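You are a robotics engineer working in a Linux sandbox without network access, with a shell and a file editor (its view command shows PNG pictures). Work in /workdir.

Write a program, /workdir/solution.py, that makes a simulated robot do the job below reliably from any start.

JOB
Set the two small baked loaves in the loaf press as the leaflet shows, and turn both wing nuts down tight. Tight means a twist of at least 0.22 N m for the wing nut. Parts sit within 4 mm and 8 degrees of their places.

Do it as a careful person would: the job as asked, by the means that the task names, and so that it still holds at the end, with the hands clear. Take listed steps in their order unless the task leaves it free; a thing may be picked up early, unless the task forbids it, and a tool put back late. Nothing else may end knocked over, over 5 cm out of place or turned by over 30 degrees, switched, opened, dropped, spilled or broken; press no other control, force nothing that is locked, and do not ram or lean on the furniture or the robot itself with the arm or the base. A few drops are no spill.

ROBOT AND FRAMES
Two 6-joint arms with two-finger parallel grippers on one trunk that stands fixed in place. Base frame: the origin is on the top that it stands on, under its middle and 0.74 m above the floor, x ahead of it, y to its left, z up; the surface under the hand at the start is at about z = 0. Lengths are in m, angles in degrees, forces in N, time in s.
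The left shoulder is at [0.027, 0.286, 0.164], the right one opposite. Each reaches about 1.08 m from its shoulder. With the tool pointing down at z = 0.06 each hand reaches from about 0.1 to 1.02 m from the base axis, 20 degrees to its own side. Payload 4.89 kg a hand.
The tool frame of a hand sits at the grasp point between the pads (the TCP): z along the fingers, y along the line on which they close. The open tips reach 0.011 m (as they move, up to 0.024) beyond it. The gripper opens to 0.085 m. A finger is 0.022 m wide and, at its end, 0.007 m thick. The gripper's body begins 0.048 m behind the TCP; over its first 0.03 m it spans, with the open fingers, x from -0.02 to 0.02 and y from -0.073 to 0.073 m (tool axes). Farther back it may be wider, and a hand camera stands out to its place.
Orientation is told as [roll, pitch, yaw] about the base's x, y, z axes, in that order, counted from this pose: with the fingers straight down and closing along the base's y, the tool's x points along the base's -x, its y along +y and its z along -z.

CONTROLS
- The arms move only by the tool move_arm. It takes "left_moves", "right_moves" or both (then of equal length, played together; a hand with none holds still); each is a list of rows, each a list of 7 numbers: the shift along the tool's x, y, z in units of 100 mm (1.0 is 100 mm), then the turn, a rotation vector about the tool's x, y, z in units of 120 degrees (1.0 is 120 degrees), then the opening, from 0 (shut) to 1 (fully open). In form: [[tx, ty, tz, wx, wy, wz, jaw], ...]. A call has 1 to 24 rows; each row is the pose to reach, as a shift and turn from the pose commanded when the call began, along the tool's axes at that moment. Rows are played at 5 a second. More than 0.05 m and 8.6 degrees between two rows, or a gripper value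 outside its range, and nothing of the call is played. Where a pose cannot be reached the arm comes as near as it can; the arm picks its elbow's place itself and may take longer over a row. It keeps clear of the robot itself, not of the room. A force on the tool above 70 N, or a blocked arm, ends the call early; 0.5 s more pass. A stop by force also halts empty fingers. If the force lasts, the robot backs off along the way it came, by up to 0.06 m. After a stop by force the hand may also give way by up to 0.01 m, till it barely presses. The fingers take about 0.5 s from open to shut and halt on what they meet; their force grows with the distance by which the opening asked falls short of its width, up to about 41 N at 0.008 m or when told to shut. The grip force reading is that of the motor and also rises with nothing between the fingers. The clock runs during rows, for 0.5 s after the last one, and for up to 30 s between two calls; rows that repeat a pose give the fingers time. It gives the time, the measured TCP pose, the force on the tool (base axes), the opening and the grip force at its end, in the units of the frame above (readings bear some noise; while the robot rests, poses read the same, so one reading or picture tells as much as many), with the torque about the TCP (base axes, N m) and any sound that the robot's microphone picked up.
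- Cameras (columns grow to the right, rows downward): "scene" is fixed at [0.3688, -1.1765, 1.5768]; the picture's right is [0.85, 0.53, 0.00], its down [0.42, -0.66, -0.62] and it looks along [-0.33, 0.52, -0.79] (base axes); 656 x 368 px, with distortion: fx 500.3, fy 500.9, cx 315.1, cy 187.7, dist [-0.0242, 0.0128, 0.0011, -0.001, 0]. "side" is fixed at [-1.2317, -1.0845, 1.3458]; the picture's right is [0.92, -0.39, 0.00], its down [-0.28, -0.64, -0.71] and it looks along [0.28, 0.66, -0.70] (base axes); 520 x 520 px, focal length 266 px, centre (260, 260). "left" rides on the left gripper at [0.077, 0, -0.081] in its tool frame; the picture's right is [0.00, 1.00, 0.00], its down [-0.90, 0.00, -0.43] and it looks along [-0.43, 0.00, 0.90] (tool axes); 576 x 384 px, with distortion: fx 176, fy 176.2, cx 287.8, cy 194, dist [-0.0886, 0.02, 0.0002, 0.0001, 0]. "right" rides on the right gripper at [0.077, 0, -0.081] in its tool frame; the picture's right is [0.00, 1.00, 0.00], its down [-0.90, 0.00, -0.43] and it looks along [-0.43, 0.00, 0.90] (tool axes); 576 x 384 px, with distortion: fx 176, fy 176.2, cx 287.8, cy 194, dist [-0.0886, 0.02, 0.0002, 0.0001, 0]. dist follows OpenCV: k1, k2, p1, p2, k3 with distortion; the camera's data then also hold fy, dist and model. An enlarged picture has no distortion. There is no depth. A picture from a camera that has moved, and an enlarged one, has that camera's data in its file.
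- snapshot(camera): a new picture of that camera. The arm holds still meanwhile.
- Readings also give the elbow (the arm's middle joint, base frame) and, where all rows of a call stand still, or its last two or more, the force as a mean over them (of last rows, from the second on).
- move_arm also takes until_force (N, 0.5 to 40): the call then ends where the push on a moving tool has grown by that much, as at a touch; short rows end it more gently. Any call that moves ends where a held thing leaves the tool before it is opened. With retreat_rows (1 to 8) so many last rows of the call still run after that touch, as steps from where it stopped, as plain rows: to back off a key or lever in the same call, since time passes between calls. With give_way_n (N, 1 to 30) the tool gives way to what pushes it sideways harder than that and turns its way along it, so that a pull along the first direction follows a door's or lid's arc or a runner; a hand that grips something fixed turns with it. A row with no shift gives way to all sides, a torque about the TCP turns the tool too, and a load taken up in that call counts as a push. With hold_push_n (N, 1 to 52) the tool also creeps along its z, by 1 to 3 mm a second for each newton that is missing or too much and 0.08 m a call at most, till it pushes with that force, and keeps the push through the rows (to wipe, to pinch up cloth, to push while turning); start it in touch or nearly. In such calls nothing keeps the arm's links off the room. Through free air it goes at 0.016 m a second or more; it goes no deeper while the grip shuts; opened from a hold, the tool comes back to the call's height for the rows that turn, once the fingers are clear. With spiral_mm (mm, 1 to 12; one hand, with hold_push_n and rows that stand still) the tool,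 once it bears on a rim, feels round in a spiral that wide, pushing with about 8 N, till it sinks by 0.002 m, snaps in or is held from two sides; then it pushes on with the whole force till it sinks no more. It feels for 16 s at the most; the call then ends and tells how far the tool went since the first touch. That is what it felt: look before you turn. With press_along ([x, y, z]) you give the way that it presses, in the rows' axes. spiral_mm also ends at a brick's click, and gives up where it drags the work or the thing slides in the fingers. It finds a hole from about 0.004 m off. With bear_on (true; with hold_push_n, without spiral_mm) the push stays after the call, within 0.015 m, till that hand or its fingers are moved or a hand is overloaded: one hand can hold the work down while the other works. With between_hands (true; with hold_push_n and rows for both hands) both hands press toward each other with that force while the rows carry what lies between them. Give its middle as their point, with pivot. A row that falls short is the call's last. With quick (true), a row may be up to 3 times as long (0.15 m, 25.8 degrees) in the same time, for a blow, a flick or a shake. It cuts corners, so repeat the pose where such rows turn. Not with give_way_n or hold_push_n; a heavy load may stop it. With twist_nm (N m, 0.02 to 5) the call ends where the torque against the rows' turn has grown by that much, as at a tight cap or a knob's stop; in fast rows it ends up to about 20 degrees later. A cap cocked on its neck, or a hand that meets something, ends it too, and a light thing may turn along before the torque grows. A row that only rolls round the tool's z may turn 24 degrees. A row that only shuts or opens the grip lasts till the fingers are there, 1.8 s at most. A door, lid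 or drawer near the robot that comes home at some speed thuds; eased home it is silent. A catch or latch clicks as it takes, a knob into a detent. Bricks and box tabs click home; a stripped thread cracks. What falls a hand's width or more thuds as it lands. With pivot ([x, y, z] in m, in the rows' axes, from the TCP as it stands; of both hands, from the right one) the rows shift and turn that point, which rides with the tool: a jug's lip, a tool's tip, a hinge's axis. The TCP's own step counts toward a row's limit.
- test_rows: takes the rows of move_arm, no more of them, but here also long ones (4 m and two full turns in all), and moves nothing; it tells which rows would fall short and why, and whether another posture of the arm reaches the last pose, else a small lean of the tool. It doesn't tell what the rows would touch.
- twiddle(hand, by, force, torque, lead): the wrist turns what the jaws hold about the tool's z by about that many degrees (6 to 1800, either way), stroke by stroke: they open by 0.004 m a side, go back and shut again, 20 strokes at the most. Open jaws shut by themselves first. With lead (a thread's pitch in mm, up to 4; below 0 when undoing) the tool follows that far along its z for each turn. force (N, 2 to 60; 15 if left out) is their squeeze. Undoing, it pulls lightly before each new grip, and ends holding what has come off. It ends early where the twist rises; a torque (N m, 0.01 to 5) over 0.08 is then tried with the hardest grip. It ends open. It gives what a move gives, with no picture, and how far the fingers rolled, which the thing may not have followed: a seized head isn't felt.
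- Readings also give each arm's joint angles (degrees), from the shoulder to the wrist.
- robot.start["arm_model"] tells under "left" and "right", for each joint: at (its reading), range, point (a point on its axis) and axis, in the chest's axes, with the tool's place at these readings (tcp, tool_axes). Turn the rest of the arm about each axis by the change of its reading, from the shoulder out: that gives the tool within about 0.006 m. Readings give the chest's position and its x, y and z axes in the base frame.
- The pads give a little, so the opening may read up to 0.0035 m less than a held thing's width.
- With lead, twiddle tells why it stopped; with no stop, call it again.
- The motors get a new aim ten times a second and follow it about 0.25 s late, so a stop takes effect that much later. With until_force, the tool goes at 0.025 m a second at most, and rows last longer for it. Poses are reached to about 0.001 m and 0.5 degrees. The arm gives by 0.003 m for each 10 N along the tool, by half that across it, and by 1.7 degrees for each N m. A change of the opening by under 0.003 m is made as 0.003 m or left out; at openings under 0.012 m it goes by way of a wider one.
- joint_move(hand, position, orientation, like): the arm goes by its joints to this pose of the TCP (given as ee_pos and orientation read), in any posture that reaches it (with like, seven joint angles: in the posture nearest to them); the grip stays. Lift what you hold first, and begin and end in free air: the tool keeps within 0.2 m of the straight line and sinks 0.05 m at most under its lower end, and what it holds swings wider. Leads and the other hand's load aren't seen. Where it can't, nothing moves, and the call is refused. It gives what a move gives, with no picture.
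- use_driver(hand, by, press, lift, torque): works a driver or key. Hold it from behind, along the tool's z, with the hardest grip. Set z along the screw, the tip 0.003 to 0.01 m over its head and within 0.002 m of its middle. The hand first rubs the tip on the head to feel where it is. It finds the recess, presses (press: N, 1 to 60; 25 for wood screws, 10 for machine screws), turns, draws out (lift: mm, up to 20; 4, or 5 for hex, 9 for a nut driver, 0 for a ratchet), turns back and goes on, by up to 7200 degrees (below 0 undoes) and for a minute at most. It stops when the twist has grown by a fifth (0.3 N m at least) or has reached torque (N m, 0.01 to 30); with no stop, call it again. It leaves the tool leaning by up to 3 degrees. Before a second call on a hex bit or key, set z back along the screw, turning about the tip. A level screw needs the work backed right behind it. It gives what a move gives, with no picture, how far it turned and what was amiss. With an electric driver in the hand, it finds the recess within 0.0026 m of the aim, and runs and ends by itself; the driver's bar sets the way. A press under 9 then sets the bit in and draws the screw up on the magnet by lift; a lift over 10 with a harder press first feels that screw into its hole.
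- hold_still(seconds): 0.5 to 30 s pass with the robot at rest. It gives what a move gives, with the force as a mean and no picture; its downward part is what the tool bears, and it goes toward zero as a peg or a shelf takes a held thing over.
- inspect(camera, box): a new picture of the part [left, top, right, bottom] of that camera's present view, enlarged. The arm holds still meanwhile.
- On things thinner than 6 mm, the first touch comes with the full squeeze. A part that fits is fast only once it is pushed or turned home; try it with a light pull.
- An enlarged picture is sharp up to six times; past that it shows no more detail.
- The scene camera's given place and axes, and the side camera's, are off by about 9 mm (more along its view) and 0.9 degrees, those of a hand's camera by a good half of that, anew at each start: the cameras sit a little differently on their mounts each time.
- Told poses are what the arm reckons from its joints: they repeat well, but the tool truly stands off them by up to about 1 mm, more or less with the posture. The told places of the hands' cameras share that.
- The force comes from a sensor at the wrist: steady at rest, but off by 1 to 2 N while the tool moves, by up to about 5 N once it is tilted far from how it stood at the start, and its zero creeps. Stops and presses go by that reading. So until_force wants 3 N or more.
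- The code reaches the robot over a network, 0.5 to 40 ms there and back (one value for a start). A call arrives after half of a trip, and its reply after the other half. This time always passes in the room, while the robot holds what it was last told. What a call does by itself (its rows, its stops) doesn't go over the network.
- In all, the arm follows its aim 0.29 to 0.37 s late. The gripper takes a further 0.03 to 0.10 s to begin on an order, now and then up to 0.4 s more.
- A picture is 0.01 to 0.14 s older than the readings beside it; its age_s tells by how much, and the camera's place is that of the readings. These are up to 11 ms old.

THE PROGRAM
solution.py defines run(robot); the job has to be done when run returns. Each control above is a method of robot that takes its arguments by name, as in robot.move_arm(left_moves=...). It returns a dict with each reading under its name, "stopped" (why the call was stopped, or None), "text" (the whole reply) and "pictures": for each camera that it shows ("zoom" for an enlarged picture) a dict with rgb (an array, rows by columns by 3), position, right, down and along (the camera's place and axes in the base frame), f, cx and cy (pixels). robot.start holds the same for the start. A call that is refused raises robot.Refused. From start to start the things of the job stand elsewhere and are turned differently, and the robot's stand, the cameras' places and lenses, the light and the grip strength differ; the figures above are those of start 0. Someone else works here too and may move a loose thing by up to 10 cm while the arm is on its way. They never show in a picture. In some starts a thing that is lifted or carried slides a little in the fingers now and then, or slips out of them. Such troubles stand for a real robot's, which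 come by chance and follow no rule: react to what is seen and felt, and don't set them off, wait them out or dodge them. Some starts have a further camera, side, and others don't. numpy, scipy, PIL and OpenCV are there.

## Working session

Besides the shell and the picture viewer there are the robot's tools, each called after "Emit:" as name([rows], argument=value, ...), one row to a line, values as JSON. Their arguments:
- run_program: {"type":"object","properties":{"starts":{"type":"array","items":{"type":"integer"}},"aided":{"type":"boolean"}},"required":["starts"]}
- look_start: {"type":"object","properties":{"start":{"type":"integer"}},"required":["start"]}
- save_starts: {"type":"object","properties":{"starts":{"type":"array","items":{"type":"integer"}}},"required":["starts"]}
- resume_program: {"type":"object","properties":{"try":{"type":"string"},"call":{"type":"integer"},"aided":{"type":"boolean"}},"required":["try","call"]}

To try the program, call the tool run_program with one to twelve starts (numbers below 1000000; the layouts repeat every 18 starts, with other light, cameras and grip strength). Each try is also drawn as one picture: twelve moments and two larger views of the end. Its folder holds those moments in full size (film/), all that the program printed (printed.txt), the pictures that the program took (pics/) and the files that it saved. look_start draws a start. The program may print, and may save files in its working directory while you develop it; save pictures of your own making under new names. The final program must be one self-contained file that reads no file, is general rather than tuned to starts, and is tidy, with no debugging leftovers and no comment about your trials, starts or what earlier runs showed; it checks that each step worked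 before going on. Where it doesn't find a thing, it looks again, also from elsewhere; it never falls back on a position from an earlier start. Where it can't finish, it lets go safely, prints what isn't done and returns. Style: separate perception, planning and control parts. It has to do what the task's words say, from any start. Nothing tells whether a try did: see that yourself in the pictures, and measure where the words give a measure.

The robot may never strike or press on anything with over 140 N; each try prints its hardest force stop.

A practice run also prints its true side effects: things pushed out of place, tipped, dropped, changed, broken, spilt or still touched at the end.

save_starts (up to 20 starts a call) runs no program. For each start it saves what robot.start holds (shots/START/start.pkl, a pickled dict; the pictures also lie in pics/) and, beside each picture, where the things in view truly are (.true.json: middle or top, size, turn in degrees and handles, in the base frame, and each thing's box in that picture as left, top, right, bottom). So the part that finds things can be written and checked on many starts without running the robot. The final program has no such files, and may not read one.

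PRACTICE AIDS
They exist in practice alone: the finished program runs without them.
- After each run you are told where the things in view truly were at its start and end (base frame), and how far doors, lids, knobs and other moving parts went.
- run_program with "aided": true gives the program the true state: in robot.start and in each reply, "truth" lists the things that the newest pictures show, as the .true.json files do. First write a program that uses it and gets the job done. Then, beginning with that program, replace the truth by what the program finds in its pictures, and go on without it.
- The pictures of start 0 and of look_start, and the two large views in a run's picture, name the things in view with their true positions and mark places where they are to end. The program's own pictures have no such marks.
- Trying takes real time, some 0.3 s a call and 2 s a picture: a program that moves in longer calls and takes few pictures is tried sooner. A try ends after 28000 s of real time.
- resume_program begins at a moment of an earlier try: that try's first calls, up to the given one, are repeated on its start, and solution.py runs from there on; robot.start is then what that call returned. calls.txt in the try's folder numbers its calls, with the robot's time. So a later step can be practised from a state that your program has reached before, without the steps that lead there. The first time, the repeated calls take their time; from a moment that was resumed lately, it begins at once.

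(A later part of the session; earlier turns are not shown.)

```bash
cd /workdir && cat src/l_grips.py src/p_planner.py
```

```text
# ======================================================================================
# Planning: how each part is held, and where it belongs
# ======================================================================================

def finger_reach(gap):
    """How far the finger tips stand beyond the TCP at an opening."""
    return np.sqrt(0.0575 ** 2 - (gap / 2 - 0.0057) ** 2) - 0.033


@dataclass
class Grip:
    tool: np.ndarray  # the pose of the tool in the part's frame
    width: float
    cost: float = 0.0
    fallen: float = None  # for a grip whose finger tips graze the floor: the tilt of the part that it suits

    @property
    def lowest(self):
        """The height of the shut finger tips' lowest corner in the part's frame."""
        reach = finger_reach(self.width)
        return transform(self.tool, [(x, y * self.width, reach) for x in (-11 * MM, 11 * MM) for y in (-0.5, 0.5)])[:, 2].min()


def grips(width, height, inset, leans, across=(90,), along=0, cost=0.0):
    """Grips whose finger tips reach an inset past a point of the part, with the camera on either side.

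    The jaws close at the angles `across` to the part's length, and the tool leans about that line.
    """
    tips = shift(z=inset * MM - finger_reach(width * MM))
    return [Grip(shift(along * MM, 0, height * MM) @ turn(EZ, way - 90) @ turn(EY, lean) @ DOWN @ turn(EZ, side) @ tips,
                 width * MM, cost + 0.3 * (side > 0 and lean > 0))
            for way in across for lean in leans for side in (0, 180)]


def grazing_grips(tilt, height, lean, cost):
    """Tip-to-tip grips of a fallen wing nut, which reach down to the floor because a wing's tip lies on it.

    The nut is widest at the given height over the floor; that place comes near the fingers' lowest corners.
    """
    tip = turn(EX, tilt)
    corner = transform(tip, 16.8 * MM * EZ) - MM * np.array([0, max(11 - lean / 2.4, 4.5), height])
    level = shift(*corner) @ turn(EX, lean) @ shift(y=11 * MM) @ turn(EX, -lean)
    return [Grip(inverse(tip) @ level @ grip.tool, grip.width, grip.cost, tilt) for grip in grips(42, 0, 0, [lean], (0,), cost=cost)]


GRIPS = {
    "base": grips(66, 20, 1.7, [0]),
    "mould": grips(57.5, 43, 10, [0, 15, 30]) + grips(57.5, 43, 10, [0, 15, 30], along=20, cost=0.6),
    "loaf": grips(47, 33, 8, [0]) + grips(47, 33, 8, [15, 30], cost=0.5),
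    "plate": grips(16, 22, 8, [0, 20, 35], across=(90,)) + grips(16, 22, 8, [0, 20, 35], across=(0, 30, 60, 120, 150), cost=0.3),
    "spacer": grips(32, 20, 8, [0, 15, 30, 45, 60, 75, 90]),
    "bar": grips(32, 8, 5, [0], along=-20)[:1] + grips(32, 8, 5, [0, 15, 30], cost=1.0),
    "washer": grips(24, 2, 4.5, [0]) + grips(24, 2, 1.7, [0], cost=1.0) + grips(24, 2, 3.5, [15], cost=1.0),
    "wing nut": (grips(42, 16.8, 10.8, [0], across=(0,)) + grips(42, 16.8, 8, [20, 35], across=(0,))
                 + grazing_grips(90, 8.5, 0, 0.0) + grazing_grips(90, 8.5, 12, 3.0)
                 + grazing_grips(124, 4.2, 20, 0.0) + grazing_grips(124, 4.2, 34, 1.5)),
}
SCREWING_GRIP = GRIPS["wing nut"][0]           # by the tips of the wings
FORK_GRIP = grips(21, 16.8, 6.7, [0])[0]       # loosely astride the wings, which then bear on the fingers' edges


@dataclass(eq=False)
class Seat:
    """The place of a part on the part that carries it. Heights count up from that place."""
    kind: Kind
    host: Thing
    offset: np.ndarray
    entry: float                    # the height at which the part first meets its guide
    release: float = 0.0            # the height at which it is let go
    finger_floor: float = -np.inf   # the height below which the finger tips find no room
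    firm: bool = True               # whether it may be pressed into place
    any_turn: bool = False          # whether the part's turn about its own z is of no matter
    rough: bool = False             # whether the part is just to be got out of the hand
    ways: np.ndarray = None         # its allowed poses there, if not the upright ones
    thing: Thing = None             # the part that has been put there

    @property
    def pose(self):
        return self.offset if self.host is None else self.host.pose @ self.offset

    @property
    def variants(self):
        """All the poses, in the seat's frame, in which the part is rightly placed."""
        if self.ways is not None:
            return self.ways
        if self.any_turn and not self.kind.is_round:
            return np.array([turn(EZ, yaw) for yaw in range(0, 360, 15)])
        return self.kind.symmetries

    def release_height(self, grip):
        return max(self.release, self.finger_floor - grip.lowest)


def mould_seat(base, side):
    return Seat(MOULD, base, shift(side * SEAT_X * MM, 0, SEAT_Z * MM), entry=4 * MM)


def loaf_seat(mould):
    return Seat(LOAF, mould, shift(z=3 * MM), entry=51 * MM, finger_floor=53 * MM, firm=False)


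def plate_seat(mould):
    return Seat(PLATE, mould, shift(z=43 * MM), entry=11 * MM, release=2 * MM, firm=False)


def spacer_seat(plate):
    return Seat(SPACER, plate, shift(z=8 * MM), entry=21 * MM, release=2.5 * MM, firm=False, any_turn=True)


def bar_seat(base):
    return Seat(BAR, base, shift(z=SHOULDER_Z * MM), entry=(STUD_TOP_Z - SHOULDER_Z) * MM)


def washer_seat(base, side):
    return Seat(WASHER, base, shift(side * STUD_X * MM, 0, 114 * MM), entry=(STUD_TOP_Z - 114) * MM, finger_floor=1.5 * MM, any_turn=True)


def nut_seat(base, side):
    """Where a wing nut rests on the first thread of a stud, before it is turned."""
    return Seat(NUT, base, shift(side * STUD_X * MM, 0, 125 * MM), entry=(STUD_TOP_Z - 125) * MM, release=1.5 * MM, any_turn=True)


PARKED = {"left": shift(0.3, 0.26, 0.56) @ turn(EZ, -90) @ DOWN, "right": shift(0.3, -0.26, 0.56) @ turn(EZ, 90) @ DOWN}


class Router:
    """Plans collision-free ways for one arm at a time."""
    WANTED, LEAST = 14 * MM, 3 * MM
    LIFTS = (0.0, 0.02, 0.05, 0.08, 0.12, 0.18, 0.26)

    def __init__(self, kinematics, scene):
        self.kinematics, self.scene = kinematics, scene

    def angles(self, hand, T):
        return self.kinematics[hand].solve(T[None])[0][0]

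    def reach(self, hand, without=(), floor=0.0, other_pose=None):
        """The reach of a hand while the other one is at a pose, or parked."""
        idle = other(hand)
        balls = arm_balls(self.kinematics[idle], self.angles(idle, PARKED[idle] if other_pose is None else other_pose))
        return Reach(self.kinematics[hand], Room(self.scene.solids(without), balls), floor)

    def routes(self, hand, poses, target, gap, load=None):
        """Rows that take a hand up, across and down to the target, for each free way; the better ones first."""
        arm, start = self.kinematics[hand], poses[hand]
        held, points = (None, None) if load is None else (load.thing, load.balls)
        floor = 0.0 if held is self.scene.base else self.scene.unknown_height()
        low, high = (self.reach(hand, [held], level, poses[other(hand)]) for level in (0.0, floor))
        balls = np.vstack(hand_balls(round(gap, 3)) + (() if load is None else (points,)))
        lowest = (placed_balls(np.array([start, target]), balls)[..., 2] - balls[:, 3]).min(1)
        upright_need = max(-0.05, min(self.LEAST, low.check(np.array([start, target]), gap, points)[1].min() - 2 * MM))
        narrow = []
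        for detour, lift in itertools.product((False, True), self.LIFTS):
            first, last = (moved(T, EZ * max(0.0, floor + self.WANTED + 2 * MM + lift - z)) for T, z in zip((start, target), lowest))
            upright = np.vstack([blend(start, first, np.linspace(0, 1, 12)), blend(last, target, np.linspace(0, 1, 12))])
            if low.check(upright, gap, points)[1].min() < upright_need:
                continue
            stations = [self.angles(hand, T) for T in (first, last)]
            if detour:
                open_air = self.angles(hand, shift(0.4, PARKED[hand][1, 3], 0.25 + lift) @ DOWN)
                stations.insert(1, np.r_[open_air[:5], (stations[0][5] + stations[1][5]) / 2])
            legs = [by_joints(arm, *ends) for ends in zip(stations, stations[1:])]
            across = np.vstack([np.linspace(a, b, 4 * len(leg)) for a, b, leg in zip(stations, stations[1:], legs)])
            clearance = high.check(arm.poses(across), gap, points)[1]
            at_ends = min(clearance[0], clearance[-1]) - MM
            legs = [straight(start, first)] * (distance(start, first) > MM) + legs
            legs += [straight(last, target)] * (distance(last, target) > MM)
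            path = [T for leg in legs for T in leg + leg[-1:]]
            if clearance.min() > min(self.WANTED, max(2 * self.LEAST, at_ends)):
                yield path
            elif clearance.min() > min(self.LEAST, max(at_ends, Reach.BLOCKED)):
                narrow.append((clearance.min(), path))
        yield from (path for _, path in sorted(narrow, key=lambda entry: -entry[0]))


@dataclass
class Load:
    """A part in a hand."""
    hand: str
    thing: Thing
    in_hand: np.ndarray  # its pose in the tool frame
    width: float
    transfer: "Transfer" = None  # the one that it was taken for, while it is worth another try

    @property
    def balls(self):
        return load_balls(self.thing.kind, self.in_hand)


@dataclass
class Stance:
    """Where a hand takes or leaves a part, and the way up from there."""
    cost: float
    tool: np.ndarray
    variant: np.ndarray
    rise: np.ndarray
    opening: float

    @property
    def up(self):
        return unit(self.rise)

    @property
    def above(self):
        return moved(self.tool, self.rise)


@dataclass
class Transfer:
    thing: Thing
    seat: Seat
    hand: str
    grip: Grip
    pick: Stance
    place: Stance

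    @property
    def cost(self):
        return self.grip.cost + self.pick.cost + self.place.cost

    @property
    def handy(self):
        """Whether the hand has room and a good view at the seat."""
        return self.grip.fallen is None and self.place.cost < 3


class Planner:
    """Chooses the hand, the grip and the poses with which a part gets to its seat."""
    PICK_RISE, FIRST_LIFT, PLACE_RISE = 0.07, 0.02, 0.025
    SPARES = ((14 * MM, 0.0), (7 * MM, 1.5))  # how much wider the jaws may open, at what cost
    RELEASE_SPARE = 9 * MM
    CHOICES = 12

    def __init__(self, router):
        self.router, self.scene = router, router.scene

    def _best_stance(self, reach, grip, frame, variants, spare, rise, up=None):
        """The handiest way to hold a part whose pose is any of the variants within a frame, or None."""
        tools = frame @ variants @ grip.tool
        usable = (tools[:, 2, 2] < 0.2) & (np.abs(tools[:, 2, 1]) < 0.6)
        if not usable.any():
            return None
        variants, tools = variants[usable], tools[usable]
        ups = unit(EZ - tools[:, 2:3, 1] * tools[:, :3, 1]) if up is None else np.tile(up, (len(tools), 1))
        costs = (np.degrees(np.arccos(np.clip(-tools[:, 2, 2], -1, 1))) / 40) ** 2
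        costs += np.abs(tools[:, 1, 3] - reach.kinematics.points[0, 1]) ** 2
        tightest = np.full(len(tools), Room.FAR)
        opening = min(grip.width + spare, FULL_OPENING)
        for height, gap in ((0, grip.width), (0, opening), (10 * MM, opening), (0.5 * rise, opening), (rise, opening)):
            alive = np.flatnonzero(np.isfinite(costs))
            if len(alive) == 0:
                return None
            poses = tools[alive]
            poses[:, :3, 3] += height * ups[alive]
            angles, clearance = reach.check(poses, gap)
            costs[alive] += 0.15 * ((angles[:, 4] - 90) / 60) ** 4 + 0.1 * (angles[:, 5] / 165) ** 8
            costs[alive[clearance < (1.5 * MM if height else -MM)]] = np.inf
            if height:
                tightest[alive] = np.minimum(tightest[alive], clearance)
        costs += 3 * np.clip(1 - tightest / (10 * MM), 0, 1) ** 2
        k = costs.argmin()
        return Stance(costs[k], tools[k], variants[k], rise * ups[k], opening) if np.isfinite(costs[k]) else None

    def as_gripped(self, kind, T, grip):
        """A part's pose as the fingers go by it: a fallen wing nut counts as lying on the floor with its wings level."""
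        if grip.fallen is None:
            return T
        axes, middle = turn(EZ, heading(T[:3, 2]) + 90) @ turn(EX, grip.fallen), transform(T, kind.middle)
        return self.scene.ground().resting(kind, shift(*middle) @ axes @ shift(*-kind.middle))[0][0]

    def taking(self, reach, kind, T, grip):
        """The best stance for taking a part that rests at a pose, or None."""
        tilt = angle(T[:3, 2], EZ)
        if kind is NUT and abs(tilt - (grip.fallen or 0)) > (45 if grip.fallen is None else 17):
            return None
        for spare, cost in self.SPARES:
            stance = self._best_stance(reach, grip, self.as_gripped(kind, T, grip), kind.symmetries, spare, self.PICK_RISE)
            if stance:
                stance.cost += cost
                return stance
        return None

    def leaving(self, reach, seat, grip):
        """The best stance for leaving a part at a seat."""
        release = seat.release_height(grip)
        return self._best_stance(reach, grip, seat.pose @ shift(z=release), seat.variants, self.RELEASE_SPARE,
                                 seat.entry - release + self.PLACE_RISE, seat.pose[:3, 2])

    def transfers(self, thing, seats, without=()):
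        """All the ways of bringing a part straight to one of the seats, the best first."""
        found = []
        for hand in HANDS:
            reach = self.router.reach(hand, [thing, *without])
            for grip in GRIPS[thing.kind.name]:
                pick = self.taking(reach, thing.kind, thing.pose, grip)
                for seat in seats if pick else ():
                    place = self.leaving(reach, seat, grip)
                    if place:
                        found.append(Transfer(thing, seat, hand, grip, pick, place))
        return sorted(found, key=lambda transfer: transfer.cost)

    def spots(self, thing, rest, yaws, room):
        """Seats on the board with room round them for a part, the nearest to its present place first."""
        kind, half = thing.kind, BOARD_SOLID.half
        grid = np.array([(x, y, 2 * half[2]) for x in np.arange(-half[0], half[0], 0.01) for y in np.arange(-half[1], half[1], 0.01)])
        solids, found = self.scene.bodies([thing]) + self.scene.pegs, []
        for yaw in yaws:
            lying = kind.lying(rest, yaw)
            points = load_balls(kind, lying)[:, :3]
            lying, points = moved(lying, -EZ * points[:, 2].min()), points[points[:, 2] < points[:, 2].min() + 0.03][::3]
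            cells = grid[(np.abs(grid[:, :2]) + np.abs(points[:, :2]).max(0) < half[:2] + 0.1 * kind.radius).all(1)]
            outlines = transform(self.scene.board, cells[:, None] + points * [1, 1, 0] + 0.005 * EZ)
            gaps = np.min([solid.distances(outlines.reshape(-1, 3)) for solid in solids], 0).reshape(outlines.shape[:2]).min(1)
            turned = min(turn_between(self.scene.board @ lying @ symmetry, thing.pose) for symmetry in kind.symmetries)
            costs = np.linalg.norm(transform(self.scene.board, cells) - thing.middle, axis=1) / 0.1 + turned / 60
            costs += 4 * np.clip(1 - gaps / room, 0, 1) ** 2
            found += [(costs[k], cells[k], lying) for k in np.argsort(costs)[:40:10] if gaps[k] > 6 * MM]
        return [Seat(kind, None, self.scene.board @ shift(*cell), entry=0.0, release=0.5 * MM, any_turn=kind.is_round or kind is NUT,
                     ways=lying @ kind.symmetries) for _, cell, lying in sorted(found, key=lambda entry: entry[0])]

    def dumps(self, thing):
        """Seats on the board at which a part may just be got out of the hand."""
        for rest in thing.kind.landings:
            for spot in self.spots(thing, rest, np.arange(0, max(rest.period, 1), 30), 0.06)[:24]:
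                spot.rough = True
                yield spot

    def base_is_steady(self, base):
        """Whether the base lies level, with its studs over what carries it."""
        studs = transform(base.pose, [(side * STUD_X * MM, 0, 0) for side in (-1, 1)] + [(0, side * 0.03, 0) for side in (-1, 1)])
        return bool(np.abs(self.scene.ground().heights(studs) - studs[:, 2]).max() < 2.5 * MM)

    def steadyings(self, base):
        """Transfers of the base to level places close by."""
        for seat in self.spots(base, BASE.rests[0], np.arange(0, 180, 7.5), 0.035)[:30]:
            yield from (transfer for transfer in self.transfers(base, [seat])[:2] if transfer.cost < 3)

    def stagings(self, thing, seats):
        """Pairs of transfers that bring a part to a free spot, and from there to one of the seats."""
        kind, found = thing.kind, []
        for rest in kind.landings:
            spots = self.spots(thing, rest, np.arange(0, max(rest.period, 1), 45), 0.09)[:32]
            for first in sorted(self.transfers(thing, spots), key=lambda first: first.cost + 0.03 * spots.index(first.seat))[:8]:
                staged = Thing(kind, kind.landed(first.seat.pose @ first.place.variant))
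                found += [(first, second) for second in self.transfers(staged, seats, [thing])[:1]]
        return found

    def choices(self, things, seats, cost):
        """Transfers that get one of the parts on towards one of the seats. Those that end handily there come first."""
        straight_ones = sorted((transfer for thing in things for transfer in self.transfers(thing, seats)), key=cost)
        yield from [transfer for transfer in straight_ones if transfer.handy][:self.CHOICES]
        staged = sorted((pair for thing in things for pair in self.stagings(thing, seats)), key=lambda pair: cost(pair[0]) + 2 * pair[1].cost)
        yield from [first for first, second in staged if second.handy][:self.CHOICES]
        yield from [transfer for transfer in straight_ones if not transfer.handy][:self.CHOICES]
        yield from [first for first, second in staged if not second.handy][:self.CHOICES]

    def turnings(self, axis, grip, gap, yaws, sweep):
        """The hands and yaws from which a grip has room to turn clockwise about an axis, the best first."""
        found = []
        for hand in HANDS:
            reach = self.router.reach(hand, self.scene.of_kind(NUT))
            for first in yaws:
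                tools = np.array([axis @ turn(EZ, yaw) @ grip.tool for yaw in np.linspace(first, first - sweep, 13)])
                angles, clearance = reach.check(tools, gap)
                rolls = angles[:, 5]
                if np.ptp(rolls) < sweep + 5 and clearance.min() > MM:
                    found.append((1e-5 * np.abs(rolls).max() + 0.01 * distance(axis, PARKED[hand]) - clearance.min(), hand, first))
        return [entry[1:] for entry in sorted(found)]
```

```bash
cd /workdir && cat src/f_scene.py src/m_kinematics.py src/n_room.py src/o_paths.py src/t_mover.py
```

```text
class Scene:
    """What is known of the work place: the robot's stand, the board, the leaflet and the parts."""
    REGION = (0.05, 0.64, -0.5, 0.54)
    SURROUNDINGS = [drum_solid(100, 0, 1200),                    # the robot's mast
                    box_solid(2000, 800, 0, 200, y=1050),        # the counter to the left, with its things
                    box_solid(400, 3000, 0, 1200, x=1050)]       # the wall ahead
    LOOSE_HEIGHT, PRESS_HEIGHT, LEAFLET_HEIGHT = 0.075, 0.17, 0.28

    def __init__(self, feet):
        self.fixtures = self.SURROUNDINGS + [drum_solid(165, 0, 55).at(shift(*foot[:2])) for foot in feet]
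        self.board = self.leaflet = None
        self.pegs = []  # those of the board, on which the washers lie
        self.things = [Thing(kind, lost=True) for kind in KINDS for _ in range(kind.count)]
        self.base = self.of_kind(BASE)[0]

    def of_kind(self, kind):
        return [thing for thing in self.things if thing.kind is kind]

    def known(self, without=()):
        return [thing for thing in self.things if not thing.lost and thing not in without]

    def unknown_height(self):
        """The height under which things may stand that are not where they are thought to be."""
        return self.LEAFLET_HEIGHT if self.leaflet is None else self.PRESS_HEIGHT if self.base.lost else self.LOOSE_HEIGHT

    def bodies(self, without=()):
        """The solids of all that stands on the table and on the board."""
        leaflet = [] if self.leaflet is None else [LEAFLET_SOLID.at(self.leaflet)]
        return self.fixtures + leaflet + [solid for thing in self.known(without) for solid in thing.solids()]

    def solids(self, without=()):
        return self.bodies(without) + self.pegs + ([] if self.board is None else [BOARD_SOLID.at(self.board)])

    def ground(self):
        return Ground([BOARD_SOLID.at(self.board)])

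    def fitted(self, thing, views, guess, reach, hold):
        """A fit of a part's pose that leaves out the edges which other parts hide."""
        for view in views:
            view.blockers = [(near.kind.walls or near.kind.shape, near.pose) for near in self.known([thing])
                             if distance(near.pose, guess) < near.kind.radius + thing.kind.radius + 0.1]
        fit = fit_shape(thing.kind.shape, guess, views, reach, hold)
        if thing.kind.is_round:
            fit.pose = unspun(fit.pose, guess)
        return fit

    def lose(self, thing):
        """Marks a part as one to be searched for. What has been placed on the base is lost along with it."""
        for other_thing in self.things:
            other_thing.lost |= other_thing is thing or (thing is self.base and other_thing.placed)

    def record(self, thing, T):
        """Notes where a part has been found. What has been placed on the base has moved along with it."""
        if thing is self.base and thing.pose is not None:
            T = min(T @ BASE.symmetries, key=lambda variant: turn_between(variant, thing.pose))
            for rider in self.things:
                if rider.placed and rider is not thing:
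                    rider.pose, rider.lost = T @ inverse(thing.pose) @ rider.pose, False
        thing.pose, thing.lost = T, False


# ======================================================================================
# Planning: the arms' kinematics and the room that they take
# ======================================================================================

def spins(axis, radians):
    """Rotation matrices about one axis, for an array of angles."""
    K = np.cross(axis, np.eye(3)).T
    a = np.asarray(radians)[..., None, None]
    return np.eye(3) + np.sin(a) * K + (1 - np.cos(a)) * (K @ K)


def swing(axis, a, b):
    """The angles in radians about the axis that take directions a towards directions b."""
    return np.arctan2(np.cross(a, b) @ axis, (a * b).sum(-1) - (a @ axis) * (b @ axis))


def rotated(R, v):
    return (R @ np.asarray(v)[..., None])[..., 0]


class Kinematics:
    """Closed-form model of a six-joint arm with its elbow up, from the axes that the robot tells."""
    WRIST_BENDS = (20, 160)
    JOINT_MARGIN = 3.0

    def __init__(self, model, chest):
        self.joints = [i for i, axis in enumerate(model["axis"]) if np.any(axis)]
        self.rest = np.array(model["at"])[self.joints]
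        self.limits = np.array(model["range"])[self.joints] + [self.JOINT_MARGIN, -self.JOINT_MARGIN]
        self.limits[4] = self.WRIST_BENDS
        self.points = transform(chest, np.array(model["point"])[self.joints])
        self.axes = unit(np.array(model["axis"])[self.joints] @ chest[:3, :3].T)
        self.tool = chest @ pose(Rotation.from_matrix(np.array(model["tool_axes"]).T).as_matrix(), model["tcp"])
        self.wrist = self.points[4] + self.axes[4] * ((self.points[5] - self.points[4]) @ self.axes[4])
        self.link_of_ball, self.balls = self._link_balls()

    def _link_balls(self):
        foot, shoulder, elbow, hinge, knuckle = self.points[:5]
        inward = unit(knuckle - hinge)
        upper = elbow + inward * ((shoulder - elbow) @ inward)
        links = [(0, foot - 0.1 * EZ, foot + 0.02 * EZ, 0.06, 4),
                 (1, shoulder - 0.1 * inward, shoulder + 0.02 * inward, 0.06, 4), (1, shoulder, upper, 0.05, 12),
                 (2, elbow + 0.02 * inward, elbow + 0.14 * inward, 0.055, 4), (2, elbow, hinge, 0.038, 13),
                 (3, hinge - 0.02 * inward, knuckle, 0.04, 5), (4, knuckle, self.wrist, 0.04, 4)]
        owners = np.concatenate([[link] * count for link, *_, count in links])
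        return owners, np.vstack([string_of_balls(*link[1:]) for link in links])

    def motions(self, angles):
        """How each link has moved from its rest, for rows of joint angles: shape (rows, 6, 4, 4)."""
        turns = np.radians(np.atleast_2d(angles) - self.rest)
        chain = np.tile(np.eye(4), (len(turns), 6, 1, 1))
        for i in range(6):
            R = spins(self.axes[i], turns[:, i])
            chain[:, i, :3, :3], chain[:, i, :3, 3] = R, self.points[i] - R @ self.points[i]
            if i:
                chain[:, i] = chain[:, i - 1] @ chain[:, i]
        return chain

    def poses(self, angles):
        return self.motions(angles)[:, 5] @ self.tool

    def link_centres(self, angles):
        motions = self.motions(angles)[:, self.link_of_ball]
        return rotated(motions[..., :3, :3], self.balls[:, :3]) + motions[..., :3, 3]

    def solve(self, poses):
        """Joint angles for a stack of tool poses, and which of them the arm reaches."""
        (foot, shoulder, elbow, hinge), (up, side, _, hinge_axis, bend_axis, roll_axis) = self.points[:4], self.axes
        motion = poses @ inverse(self.tool)
        R = motion[:, :3, :3]
        wrist = R @ self.wrist + motion[:, :3, 3] - foot
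        height, offset = wrist @ up, (self.wrist - foot) @ side
        ahead = np.cross(side, up) * np.sign(np.cross(side, up) @ (self.wrist - foot))
        reach_squared = (wrist ** 2).sum(1) - height ** 2 - offset ** 2
        planar = np.sqrt(np.abs(reach_squared))[:, None] * ahead + offset * side + height[:, None] * up
        pan = swing(up, planar, wrist)
        R = spins(up, -pan) @ R
        pitch = swing(side, bend_axis, np.cross(side, R @ roll_axis) * np.sign(np.cross(side, roll_axis) @ bend_axis))
        R = spins(side, -pitch) @ R
        bend = swing(bend_axis, roll_axis, R @ roll_axis)
        roll = swing(roll_axis, bend_axis, spins(bend_axis, -bend) @ R @ bend_axis)
        span = foot + planar - spins(side, pitch) @ (self.wrist - hinge) - shoulder
        upper, fore, span = (v - (v @ side)[..., None] * side for v in (elbow - shoulder, hinge - elbow, span))
        cosine = ((span ** 2).sum(1) - upper @ upper - fore @ fore) / (2 * np.linalg.norm(upper) * np.linalg.norm(fore))
        flex = np.arccos(np.clip(cosine, -1, 1)) - swing(side, upper, fore)
        lift = swing(side, upper + spins(side, flex) @ fore, span)
        turns = np.c_[pan, lift, flex, (pitch - lift - flex) * np.sign(hinge_axis @ side), bend, roll]
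        middle = self.limits.mean(1)
        angles = (self.rest + np.degrees(turns) - middle + 180) % 360 - 180 + middle
        within = ((angles >= self.limits[:, 0]) & (angles <= self.limits[:, 1])).all(1)
        return angles, within & (reach_squared > 0.05 ** 2) & (np.abs(cosine) < 0.97)


@functools.lru_cache(256)
def hand_balls(gap):
    """Balls that fill the gripper at an opening, in the tool frame: those of its body, then the fingers'."""
    y, z = gap / 2 / MM, finger_reach(gap) / MM
    body = [(0, 0, -120, 42), (0, 0, -155, 41), (0, 0, -190, 41), (0, 0, -225, 44), (0, 0, -260, 46),
            (80, 0, -99, 20), (52, 0, -115, 13), (-42, 0, -96, 18), (-42, 0, -112, 18),
            (0, 9, -68, 21), (0, -9, -68, 21), (0, 24, -88, 21), (0, -24, -88, 21)]
    finger = [(x, y + 3.5, z - back, 3.7) for x in (-7.5, 0, 7.5) for back in (3.7, 10, 17, 25, 33)]
    finger += [(x, y + out, z, 0) for x in (-10.5, 10.5) for out in (0, 7)]
    finger += [(0, y + 7, z - back, 7) for back in (13, 24, 35)]
    for x in (-1, 1):
        finger += list(string_of_balls((5 * x, y + 25, z - 51), (5 * x, 61, -85), 10, 4))
        finger += list(string_of_balls((11 * x, y + 9, z - 46), (11 * x, 13, -77), 9, 4))
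    return MM * np.array(body), MM * np.vstack([finger, np.array(finger) * [1, -1, 1, 1]])


class Room:
    """The solids and balls that a moving arm has to keep clear of."""
    FAR = 0.03

    def __init__(self, solids, balls):
        self.solids, self.balls = solids, balls

    def clearance(self, centres, radii, floor=0.0):
        """For each row of balls, its least distance from anything in the room, up to FAR."""
        gaps = np.minimum(centres[..., 2] - radii - floor, self.FAR)
        low, high = centres.min((0, 1)) - radii.max() - self.FAR, centres.max((0, 1)) + radii.max() + self.FAR
        radii = np.broadcast_to(radii, gaps.shape)
        for solid in self.solids:
            if (solid.low < high).all() and (solid.high > low).all():
                near = centres[..., 2] - radii < solid.high[2] + self.FAR
                gaps[near] = np.minimum(gaps[near], solid.distances(centres[near]) - radii[near])
        for ball in self.balls:
            if (ball[:3] - ball[3] < high).all() and (ball[:3] + ball[3] > low).all():
                gaps = np.minimum(gaps, np.linalg.norm(centres - ball[:3], axis=-1) - ball[3] - radii)
        return gaps.min(1)


def placed_balls(poses, balls):
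    return np.einsum("nij,mj->nmi", poses[:, :3, :3], balls[:, :3]) + poses[:, None, :3, 3]


def ball_gaps(centres, radii, other_centres, other_radii):
    """Row by row, the least distance between two sets of balls."""
    squares = (centres ** 2).sum(-1)[:, :, None] + (other_centres ** 2).sum(-1)[:, None] - 2 * centres @ other_centres.swapaxes(1, 2)
    return (np.sqrt(np.abs(squares)) - radii[:, None] - other_radii).min((1, 2))


@functools.lru_cache(1)
def open_hand_balls():
    """A few balls that fill the fully open hand: those of the gripper, then those of the wrist behind it."""
    body, fingers = hand_balls(FULL_OPENING)
    balls = np.vstack([body, fingers[fingers[:, 3] > 5 * MM]])
    return balls[balls[:, 2] > -0.14], balls[balls[:, 2] <= -0.14]


class Reach:
    """Tells where one arm can go in a room."""
    ARM_MARGIN, BODY_MARGIN = 16 * MM, 2 * MM
    SELF_MARGIN = 26 * MM  # the robot will not bring its own parts any nearer to each other
    BLOCKED = -2 * MM

    def __init__(self, kinematics, room, floor):
        self.kinematics, self.room = kinematics, room
        self.floor = floor  # the height that the hand and its load have to stay above

    def check(self, poses, gap, load=None):
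        """Joint angles and clearances of a stack of tool poses; the clearance is -1 where out of reach."""
        angles, reached = self.kinematics.solve(poses)
        clearance = np.where(reached, Room.FAR, -1.0)
        body, fingers = hand_balls(round(gap, 3))
        for balls in (fingers, body + [0, 0, 0, self.BODY_MARGIN], load):
            alive = clearance > self.BLOCKED
            if balls is not None and alive.any():
                gaps = self.room.clearance(placed_balls(poses[alive], balls), balls[:, 3], self.floor)
                clearance[alive] = np.minimum(clearance[alive], gaps)
        alive = clearance > self.BLOCKED
        if alive.any():
            clearance[alive] = np.minimum(clearance[alive], self._arm_clearance(angles[alive], poses[alive], load))
        return angles, clearance

    def _arm_clearance(self, angles, poses, load):
        """How far the arm's links stay from the room, from each other and from the hand and its load."""
        arm = self.kinematics
        link, centres, radii = arm.link_of_ball, arm.link_centres(angles), arm.balls[:, 3]
        gripper, wrist = open_hand_balls()
        pairs = [(placed_balls(poses, gripper), gripper[:, 3] + self.SELF_MARGIN, link < 4),
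                 (placed_balls(poses, wrist), wrist[:, 3] + self.SELF_MARGIN, link < 2),
                 (centres[:, link > 2], radii[link > 2] + self.SELF_MARGIN + 8 * MM, link < 2)]
        if load is not None:
            pairs.append((placed_balls(poses, load[::4]), load[::4, 3] + self.ARM_MARGIN, link < 4))
        gaps = [ball_gaps(places, sizes, centres[:, near], radii[near]) for places, sizes, near in pairs]
        return np.min(gaps + [self.room.clearance(centres[:, link > 0], radii[link > 0] + self.ARM_MARGIN)], 0)


def arm_balls(kinematics, angles):
    """Balls that the other arm has to keep out of, in the base frame."""
    hand = np.vstack(open_hand_balls())
    centres = np.vstack([kinematics.link_centres(angles)[0], placed_balls(kinematics.poses(angles), hand)[0]])
    return np.c_[centres, np.r_[kinematics.balls[:, 3], hand[:, 3]] + Reach.SELF_MARGIN]


def load_balls(kind, in_hand):
    """Points all over a held part, in the tool frame."""
    _, kept = np.unique(np.round(kind.skin / (8 * MM)), axis=0, return_index=True)
    return np.c_[transform(in_hand, kind.skin[kept]), np.full(len(kept), 2 * MM)]


def eased(rows):
    """Shares of a way, row by row, that start and end at half speed."""
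    steps = np.ones(int(np.ceil(max(rows, 1))) + 1)
    steps[[0, -1]] = 0.5
    return np.cumsum(steps) / steps.sum()


def straight(A, B, step=ROW_STEP):
    return list(blend(A, B, eased(max(distance(A, B) / step, turn_between(A, B) / ROW_TURN))))


def by_joints(kinematics, first, last):
    """Rows of tool poses along the way on which all joints turn evenly."""
    probe = kinematics.poses(np.linspace(first, last, 13))
    rate = max(max(distance(A, B) / ROW_STEP, turn_between(A, B) / ROW_TURN) for A, B in zip(probe, probe[1:]))
    return list(kinematics.poses(first + (last - first) * eased(12 * rate)[:, None]))


def thinned(path, count):
    """At most count poses of a path, evenly spread and ending with its last."""
    return [path[i] for i in np.unique(np.linspace(len(path) - 1, 0, count, endpoint=False).round().astype(int))]


def nearest_on_path(path, T):
    """The pose on a path of rows that is nearest to T."""
    best = []
    for A, B in zip(path, path[1:]):
        way, offset = (difference(end, A) * [1, 1, 1, 0.1, 0.1, 0.1] for end in (B, T))
        share = np.clip(offset @ way / max(way @ way, 1e-12), 0, 1)
        best.append((np.linalg.norm(offset - share * way), blend(A, B, [share])[0]))
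    return min(best, key=lambda entry: entry[0])[1]


class Mover:
    """Takes one hand at a time along planned routes, with the other one out of the way."""
    ROUTES_TRIED = 6

    def __init__(self, arms, router):
        self.arms, self.router = arms, router
        self.load = None

    def _routes(self, hand, target):
        load = self.load if self.load and self.load.hand == hand else None
        gap = max(self.arms.gap(hand), self.arms.opening[hand])
        return itertools.islice(self.router.routes(hand, self.arms.aim, target, gap, load), self.ROUTES_TRIED)

    def way(self, hand, target, onward=()):
        """A route to a pose that the robot expects to manage, as it does the poses after it; or None."""
        room = Arms.ROWS_PER_CALL - len(onward)
        return next((path for path in self._routes(hand, target) if self.arms.can_play(hand, thinned(path, room) + list(onward))), None)

    def travel(self, hand, target):
        """Goes to a pose and comes to rest there."""
        path = self.way(hand, target)
        if path is None:
            raise Setback(f"the {hand} hand finds no free way")
        stopped = self.arms.play(hand, path)
        self.arms.settle(hand)
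        if stopped:
            raise Setback(f"the {hand} hand was stopped on its way")

    def park(self, hand):
        if distance(self.arms.aim[hand], PARKED[hand]) > 0.01:
            self.travel(hand, PARKED[hand])

    def rehearses(self, transfer):
        """Whether there are ways for the whole of a transfer."""
        hand, pick, place = transfer.hand, transfer.pick, transfer.place
        self.park(other(hand))
        load = Load(hand, transfer.thing, inverse(transfer.grip.tool), transfer.grip.width)
        lifted = {**self.arms.aim, hand: moved(pick.tool, Planner.FIRST_LIFT * EZ)}
        carries = itertools.islice(self.router.routes(hand, lifted, place.above, load.width, load), 2)
        return any(self.way(hand, pick.above, [pick.tool, *thinned(carry, 12), place.tool]) for carry in carries)

    def slide(self, hand, offset, step=0.03):
        """Moves the tool straight by an offset."""
        self.arms.go(hand, moved(self.arms.aim[hand], offset), step)

    def feel(self, hand, target, force, step):
        """Moves slowly towards a pose; tells whether it met something on the way."""
        return bool(self.arms.go(hand, target, step, until_force=force))
```

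```bash
cd /workdir && cat src/s_arms.py src/u_surveyor.py src/w_screwing.py
```

```text
# ======================================================================================
# Control: moving the arms and taking pictures
# ======================================================================================

class Setback(Exception):
    """Something has not worked out, and may be tried again."""


class Arms:
    """Both arms. Keeps the latest readings, and the poses and openings that were commanded."""
    ROWS_PER_CALL = 24

    def __init__(self, robot):
        self.robot, self.reading = robot, robot.start
        self.aim = {hand: self.pose(hand) for hand in HANDS}
        self.opening = {hand: min(self.gap(hand), FULL_OPENING) for hand in HANDS}

    def pose(self, hand):
        rotation = Rotation.from_euler("xyz", self.reading[f"{hand}_orientation"], degrees=True).as_matrix()
        return pose(rotation, self.reading[f"{hand}_ee_pos"]) @ DOWN

    def gap(self, hand):
        return self.reading[f"{hand}_finger_gap"]

    def squeeze(self, hand):
        return self.reading[f"{hand}_grip_force"]

    def force(self, hand):
        return np.array(self.reading[f"{hand}_contact_force"])

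    def torque(self, hand):
        return np.array(self.reading[f"{hand}_ft_torque"])

    def play(self, hand, path, **options):
        """Plays a list of tool poses. Returns why it was stopped, or None."""
        for part in np.array_split(np.arange(len(path)), -(-len(path) // self.ROWS_PER_CALL)):
            stopped = self._call(hand, [path[i] for i in part], options)
            if stopped:
                return stopped
        return None

    def can_play(self, hand, path):
        """Whether the robot itself expects to reach each of a few poses, one after the other."""
        try:
            reply = self.robot.test_rows(**self._rows(hand, path))
        except self.robot.Refused:
            return True
        return "every row is in reach" in reply["text"]

    def _call(self, hand, path, options):
        try:
            self.reading = self.robot.move_arm(**self._rows(hand, path), **options)
        except self.robot.Refused as refusal:
            raise Setback(f"the robot refused a move: {refusal}") from refusal
        stopped, now = self.reading["stopped"], self.pose(hand)
        slack = 1 if "out of reach" in self.reading["text"] else 4
        if stopped and "on the row's line" in stopped:
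            self.aim[hand] = nearest_on_path([self.aim[hand]] + path, now)
        elif stopped or "hold_push_n" in options:
            self.aim[hand] = now
        elif distance(now, path[-1]) > 3 * MM * slack or turn_between(now, path[-1]) > 1.5 * slack:
            self.aim[hand] = now
            raise Setback(f"the {hand} hand fell short of its aim")
        else:
            self.aim[hand] = path[-1]
        return stopped

    def _rows(self, hand, path):
        """The rows for a list of tool poses. Their turns count on past a half turn, as the wrist does."""
        rows, turned = [], np.zeros(3)
        for T in path:
            step = inverse(self.aim[hand]) @ T
            vector = np.degrees(rotation_vector(step))
            turned = min((vector + laps * 360 * unit(vector) for laps in (0, -1, 1)), key=lambda v: np.linalg.norm(v - turned))
            rows.append(np.r_[step[:3, 3] / 0.1, turned / 120, self.opening[hand] / FULL_OPENING].tolist())
        return {f"{hand}_moves": rows}

    def go(self, hand, target, step=0.03, **options):
        """Moves the tool straight to a pose."""
        return self.play(hand, straight(self.aim[hand], target, step), **options)

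    def set_jaws(self, hand, opening):
        self.opening[hand] = float(np.clip(opening, 0, FULL_OPENING))
        return self.play(hand, [self.aim[hand]])

    def rest(self, seconds=0.5):
        self.reading = self.robot.hold_still(seconds=seconds)

    def settle(self, hand):
        """Lets a free hand come to rest, and corrects the record of its commanded pose."""
        self.rest()
        self.aim[hand] = blend(self.aim[hand], self.pose(hand), [0.4])[0]


class HandCamera:
    """The camera on one hand, with the mount that places it on the tool."""
    SHARP_ZOOM = 6

    def __init__(self, arms, hand):
        self.arms, self.hand = arms, hand
        picture = arms.robot.start["pictures"][hand]
        self.size = np.array(picture["rgb"].shape[1::-1])
        self.lens = np.array([[picture["f"], 0, picture["cx"]], [0, picture.get("fy", picture["f"]), picture["cy"]], [0, 0, 1]])
        self.distortion = np.array(picture.get("dist", np.zeros(5)), float)
        self.mount = inverse(arms.pose(hand)) @ pose(self._told_axes(picture), picture["position"])
        self.told_mount, self.green = self.mount, np.array(PLAIN_GREEN)

    @staticmethod
    def _told_axes(picture):
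        return Rotation.from_matrix(np.array([picture["right"], picture["down"], picture["along"]]).T).as_matrix()

    def enlarge(self, middle, zoom):
        """A view of the part of the picture round a pixel."""
        half = self.size / 2 / np.clip(zoom, 1, self.SHARP_ZOOM)
        middle = np.clip(middle, half, self.size - half)
        box = np.round(np.r_[middle - half, middle + half]).astype(int).tolist()
        picture = self.arms.robot.inspect(camera=self.hand, box=box)["pictures"]["zoom"]
        tool = pose(self._told_axes(picture) @ self.told_mount[:3, :3].T, self.arms.pose(self.hand)[:3, 3])
        return View(picture["rgb"], picture["f"], (picture["cx"] - 0.5, picture["cy"] - 0.5), tool, self.mount)

    def _pixel_box(self, points, border):
        local = transform(inverse(self.arms.pose(self.hand) @ self.mount), points)
        local[:, 2] = np.maximum(local[:, 2], 0.02)
        local[:, :2] = np.clip(local[:, :2], -2 * local[:, 2:], 2 * local[:, 2:])
        pixels = cv2.projectPoints(local, np.zeros(3), np.zeros(3), self.lens, self.distortion)[0][:, 0]
        return np.clip(pixels.min(0) - border, 0, self.size), np.clip(pixels.max(0) + border, 0, self.size)

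    def look_at(self, points, tiles=1):
        """The most enlarged view that shows all the points, stitched from tiles x tiles pictures."""
        low, high = self._pixel_box(points, border=5)
        span = np.maximum(high - low, 1) / tiles
        zoom = (self.size / (span + 6 * (tiles > 1))).min()
        views = [self.enlarge(low + span * (np.array(place) + 0.5), zoom) for place in np.ndindex(tiles, tiles)]
        view = views[0] if tiles == 1 else stitched(views)
        view.green = self.green
        view.add_screen(hand_shape(round(self.arms.gap(self.hand), 3)), view.tool)
        return view


def vantage(camera, point, yaw, lean, length):
    """The tool pose that sets a hand's camera at a distance from a point."""
    axes = turn(EZ, yaw) @ turn(EY, lean) @ DOWN
    return moved(axes, point - transform(axes, camera.mount[:3, 3] + length * EZ))


class Surveyor:
    """Moves the hand cameras about to calibrate them and to find things."""
    OVERLOOKS = {"left": ((0.46, 0.23), (0.26, 0.29)), "right": ((0.46, -0.18), (0.26, -0.25))}
    HALVES = {"left": (-0.04, 0.54), "right": (-0.5, 0.1)}
    SIDES = {"left": 1, "right": -1}
    CALIBRATION_SIGHTS = ((90, 10), (20, 30), (-20, -25), (-90, 25))  # yaw and lean
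    GOOD_CALIBRATION = 0.5
    HEIGHTS = (0.4, 0.36, 0.43)

    def __init__(self, mover, cameras, scene):
        self.mover, self.cameras, self.scene = mover, cameras, scene
        self.heights = itertools.cycle(self.HEIGHTS)
        self.calibrated = False

    def look(self, hand, points, tiles=1):
        view = self.cameras[hand].look_at(points, tiles)
        if self.scene.leaflet is not None:
            view.add_screen(LEAFLET_SHAPE, self.scene.leaflet)
        return view

    def _look_past_load(self, hand, points):
        view, load = self.look(hand, points, tiles=2), self.mover.load
        if load and load.hand == hand:
            view.add_screen(load.thing.kind.shape, view.tool @ load.in_hand)
        return view

    def overlook(self):
        """For each hand, views of its half of the table, from another height than the last time."""
        views, height = {}, next(self.heights)
        for hand, spots in self.OVERLOOKS.items():
            corners = np.array([(x, y, 0.02) for x in Scene.REGION[:2] for y in self.HALVES[hand]])
            views[hand] = []
            for x, y in spots:
                self.mover.travel(hand, shift(x, y, height) @ turn(EZ, -90 * self.SIDES[hand]) @ DOWN)
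                views[hand].append(self._look_past_load(hand, corners))
            self.mover.park(hand)
        return views

    def survey(self):
        """Finds the board, calibrates both cameras on the bar, and then finds all the parts."""
        self.scene.leaflet = None
        by_hand = self.overlook()
        views = by_hand["left"] + by_hand["right"]
        for hand in HANDS:
            self.cameras[hand].green = board_hue(by_hand[hand])
            for view in by_hand[hand]:
                view.green = self.cameras[hand].green
        self._find_furniture(views)
        bar = self._finder(views, Scene.REGION).rough_pose(BAR)
        if bar is None:
            raise Setback("the bar is not in sight")
        for hand in HANDS:
            self._calibrate(hand, bar, by_hand[hand])
        self._find_furniture(views)
        for view in views:
            view.add_screen(LEAFLET_SHAPE, self.scene.leaflet)
        self._find_lost(self.scene.things, views, Scene.REGION)
        self.scene.pegs = [PEG_SOLID.at(shift(*washer.middle[:2])) for washer in self.scene.of_kind(WASHER) if not washer.lost]
        self.calibrated = True

    def _find_furniture(self, views):
        board = find_board(views, Scene.REGION)
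        if board is None:
            raise Setback("the board is not in sight")
        self.scene.board, self.scene.leaflet = board, find_leaflet(views, board)

    def _finder(self, views, region):
        for view in views:
            view.blockers = []
        return Finder(views, self.scene.ground(), region, self.scene.bodies())

    def _find_lost(self, things, views, region):
        for kind in KINDS:
            wanted = [thing for thing in things if thing.kind is kind and thing.lost and (kind is BASE or not thing.placed)]
            for T in self._finder(views, region).find(kind, len(wanted)):
                nearest = min((thing for thing in wanted if thing.lost), key=lambda thing: thing.pose is not None and distance(thing.pose, T))
                self.scene.record(nearest, T)

    def _calibrate(self, hand, bar, overlooks):
        camera, middle = self.cameras[hand], transform(bar, BAR.middle)
        around = transform(bar, block(310, 90, 0, 14))
        self.mover.park(other(hand))
        views = []
        for yaw, lean in self.CALIBRATION_SIGHTS:
            self.stand_over(hand, middle, self.SIDES[hand] * yaw, lean, 0.26)
            views.append(self.look(hand, around))
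        hold, best = belief([0.01, 0.01, 0.1 * MM], [0.05, 0.05, 3]), (None, 0.0)
        for offset in [0 * EX] + [7 * MM * sign * axis for axis in (EX, EY, EZ) for sign in (-1, 1)]:
            found = calibrated_mount(camera.told_mount, moved(camera.told_mount, offset), views + overlooks, BAR.shape, bar, hold)
            best = max(best, found, key=lambda entry: entry[1])
        if best[1] < self.GOOD_CALIBRATION:
            raise Setback(f"the {hand} camera's views do not agree")
        camera.mount = best[0]
        for view in overlooks:
            view.remount(camera.mount)

    def stand_over(self, hand, point, yaw, lean, length):
        """Brings a camera as near to a wanted vantage as the room allows."""
        reach = self.mover.router.reach(hand, floor=self.scene.unknown_height())
        for swerve, share, extra in itertools.product((0, 30, -30, 180), (1, 0.6, 0), (0, 0.02, 0.04, 0.07)):
            T = vantage(self.cameras[hand], point, yaw + swerve, share * lean, length + extra)
            if reach.check(T[None], self.mover.arms.opening[hand])[1][0] > 8 * MM and self.mover.way(hand, T):
                return self.mover.travel(hand, T)
        raise Setback("there is no room to look from")

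    def search(self, thing):
        """Looks for a lost part: round where it was last seen, and then over the whole table."""
        if thing.pose is not None:
            place, reach = thing.middle, 0.12 + thing.kind.radius
            hand = HANDS[bool(place[1] < self.scene.board[1, 3])]
            region = (place[0] - reach, place[0] + reach, place[1] - reach, place[1] + reach)
            corners = np.array([(x, y, 0.02) for x in region[:2] for y in region[2:]])
            middle = np.array([np.clip(place[0], 0.27, 0.45), np.clip(place[1], -0.3, 0.33), 0.02])
            self.mover.park(other(hand))
            views = []
            for yaw, lean in ((-90 * self.SIDES[hand], 10), (0, -12)):
                self.stand_over(hand, middle, yaw, lean, 0.33)
                views.append(self._look_past_load(hand, corners))
            self._find_lost([thing], views, region)
        if thing.lost:
            self.refresh()
        if thing.lost:
            raise Setback(f"a {thing.kind.name} is not to be found")

    def refresh(self):
        """Looks over the whole table and finds all the loose parts anew."""
        for hand in HANDS:
            self.mover.park(hand)
        views = sum(self.overlook().values(), [])
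        held = self.mover.load and self.mover.load.thing
        loose = [thing for thing in self.scene.things if thing is not held and not thing.placed]
        for thing in loose:
            self.scene.lose(thing)
        self._find_lost([self.scene.base] + loose, views, Scene.REGION)


class Screwing:
    """Turns a wing nut down its stud in half turns, and then tight."""
    PITCH = 1.25 * MM
    DROP = 7 * MM                 # from the first thread down to the washer
    OPENING = 54 * MM
    SEATED, TIGHT = 0.12, 0.55    # N m; the second is well over what the job asks, and does not yet drag the base
    MOST_STROKES, FORK_SWEEP = 16, 87

    def __init__(self, handler, seat):
        self.handler, self.mover, self.arms = handler, handler.mover, handler.arms
        self.seat, self.nut = seat, seat.thing
        self.seated = self.tight = False

    @property
    def axis(self):
        """The frame of the nut when it is down."""
        return self.seat.pose @ shift(z=-self.DROP)

    @property
    def height(self):
        return (inverse(self.axis) @ self.nut.pose)[2, 3]

    @property
    def yaw(self):
        return heading((inverse(self.axis) @ self.nut.pose)[:3, 0])

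    def step(self):
        if self.seated:
            self._tighten()
        else:
            self._run_down()

    def _tool(self, grip, yaw):
        return self.axis @ shift(z=max(self.height, 0.0)) @ turn(EZ, yaw) @ grip.tool

    def _wings_near(self, yaw):
        return yaw + (self.yaw - yaw + 90) % 180 - 90

    def _look(self):
        """Corrects the places of the base and of the nut on its stud."""
        view = self.handler.surveyor.look(self.handler.hand, around(NUT, self.nut.pose, 25 * MM))
        self.handler.measure_host(self.seat, view)
        hold = belief([0.7 * MM, 0.7 * MM, 2 * MM], [1, 1, 15])
        guesses = [self.axis @ shift(z=self.height + rise) @ turn(EZ, self.yaw + yaw) for rise in (0, 3 * MM) for yaw in range(0, 180, 20)]
        fit = max((self.handler.scene.fitted(self.nut, [view], guess, 3 * MM, hold) for guess in guesses), key=lambda fit: fit.score)
        if fit.score < NUT.least_score:
            raise Setback("a wing nut is not seen on its stud")
        self.nut.pose = fit.pose

    def _stand_at_wings(self, grip, opening, yaws, sweep):
        """Brings open fingers down round the nut. Returns the yaws of the tool and of the end of its free turn."""
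        frame = self.axis @ shift(z=max(self.height, 0.0))
        for hand, first in self.handler.planner.turnings(frame, grip, opening, yaws, sweep)[:12]:
            self.mover.park(other(hand))
            self.handler.hand, self.arms.opening[hand] = hand, opening
            yaw = self._wings_near(first - 89)
            above = moved(self._tool(grip, yaw), 0.035 * EZ)
            if self.mover.way(hand, above, [self._tool(grip, a) for a in [yaw, *np.linspace(first, first - sweep, 4)]]):
                break
        else:
            raise Setback("no hand has room to turn a wing nut")
        self.mover.travel(hand, above)
        self.handler.measure_base()
        self._look()
        if abs(self._wings_near(yaw) - yaw) > 15:
            raise Setback("a wing nut stands otherwise than was planned for")
        yaw = self._wings_near(yaw)
        self.arms.go(hand, moved(self._tool(grip, yaw), 0.025 * EZ))
        if self.mover.feel(hand, self._tool(grip, yaw), 6, 5 * MM):
            raise Setback("the fingers met something on the way to a wing nut")
        return yaw, first - sweep

    def _turn(self, grip, first, last, step, **options):
        yaws = np.linspace(first, last, int(np.ceil(abs(last - first) / step)) + 2)[1:]
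        return self.arms.play(self.handler.hand, [self._tool(grip, yaw) for yaw in yaws], **options)

    def _leave(self):
        self.mover.slide(self.handler.hand, 0.035 * EZ)
        self.arms.settle(self.handler.hand)
        self._look()

    def _run_down(self):
        """Turns the nut by its wing tips until it meets the washer. The first strokes press it onto the thread."""
        yaw, last = self._stand_at_wings(SCREWING_GRIP, self.OPENING, range(0, 360, 15), 180)
        hand, pressed = self.handler.hand, 2 * (self.height > self.DROP - 2.5 * MM)
        for stroke in range(self.MOST_STROKES):
            self.arms.set_jaws(hand, 0.0)
            if abs(self.arms.gap(hand) - SCREWING_GRIP.width) > 4 * MM:
                raise Setback("a wing nut is not between the fingers")
            options = {"hold_push_n": 5} if stroke < pressed else {"twist_nm": self.SEATED}
            stopped = self._turn(SCREWING_GRIP, yaw, last, 8, **options)
            lower = max(self.height - self.PITCH * (yaw - last) / 360, 0.0)
            wings = heading((inverse(self.axis) @ self.arms.pose(hand) @ inverse(SCREWING_GRIP.tool))[:3, 0])
            self.nut.pose = self.axis @ shift(z=lower) @ turn(EZ, wings)
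            self.arms.set_jaws(hand, self.OPENING)
            if stopped:
                break
            yaw = last + 180
            self._turn(SCREWING_GRIP, wings, yaw, 8)
        self._leave()
        self.seated = bool(stopped) and self.height < 2 * MM
        if not self.seated:
            raise Setback("a wing nut does not come down on its washer")

    def _tighten(self):
        """Turns the nut on in small steps, with its wings between the fingers as in a fork, until it is tight."""
        yaw, last = self._stand_at_wings(FORK_GRIP, FORK_GRIP.width, (self.yaw, self.yaw + 180), self.FORK_SWEEP)
        hand = self.handler.hand
        self.arms.rest()
        zero, twist = self.arms.torque(hand)[2], 0.0
        for step in itertools.chain([24], itertools.repeat(3)):
            if twist >= self.TIGHT or yaw - step < last or self._turn(FORK_GRIP, yaw, yaw - step, 6):
                break
            yaw, twist = yaw - step, self.arms.torque(hand)[2] - zero
        self._turn(FORK_GRIP, yaw, yaw + 18, 6)
        self._leave()
        self.tight = twist >= self.TIGHT and self.height < 2 * MM
        if not self.tight:
            self.seated = twist > self.SEATED
            raise Setback("a wing nut is not yet tight")
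```

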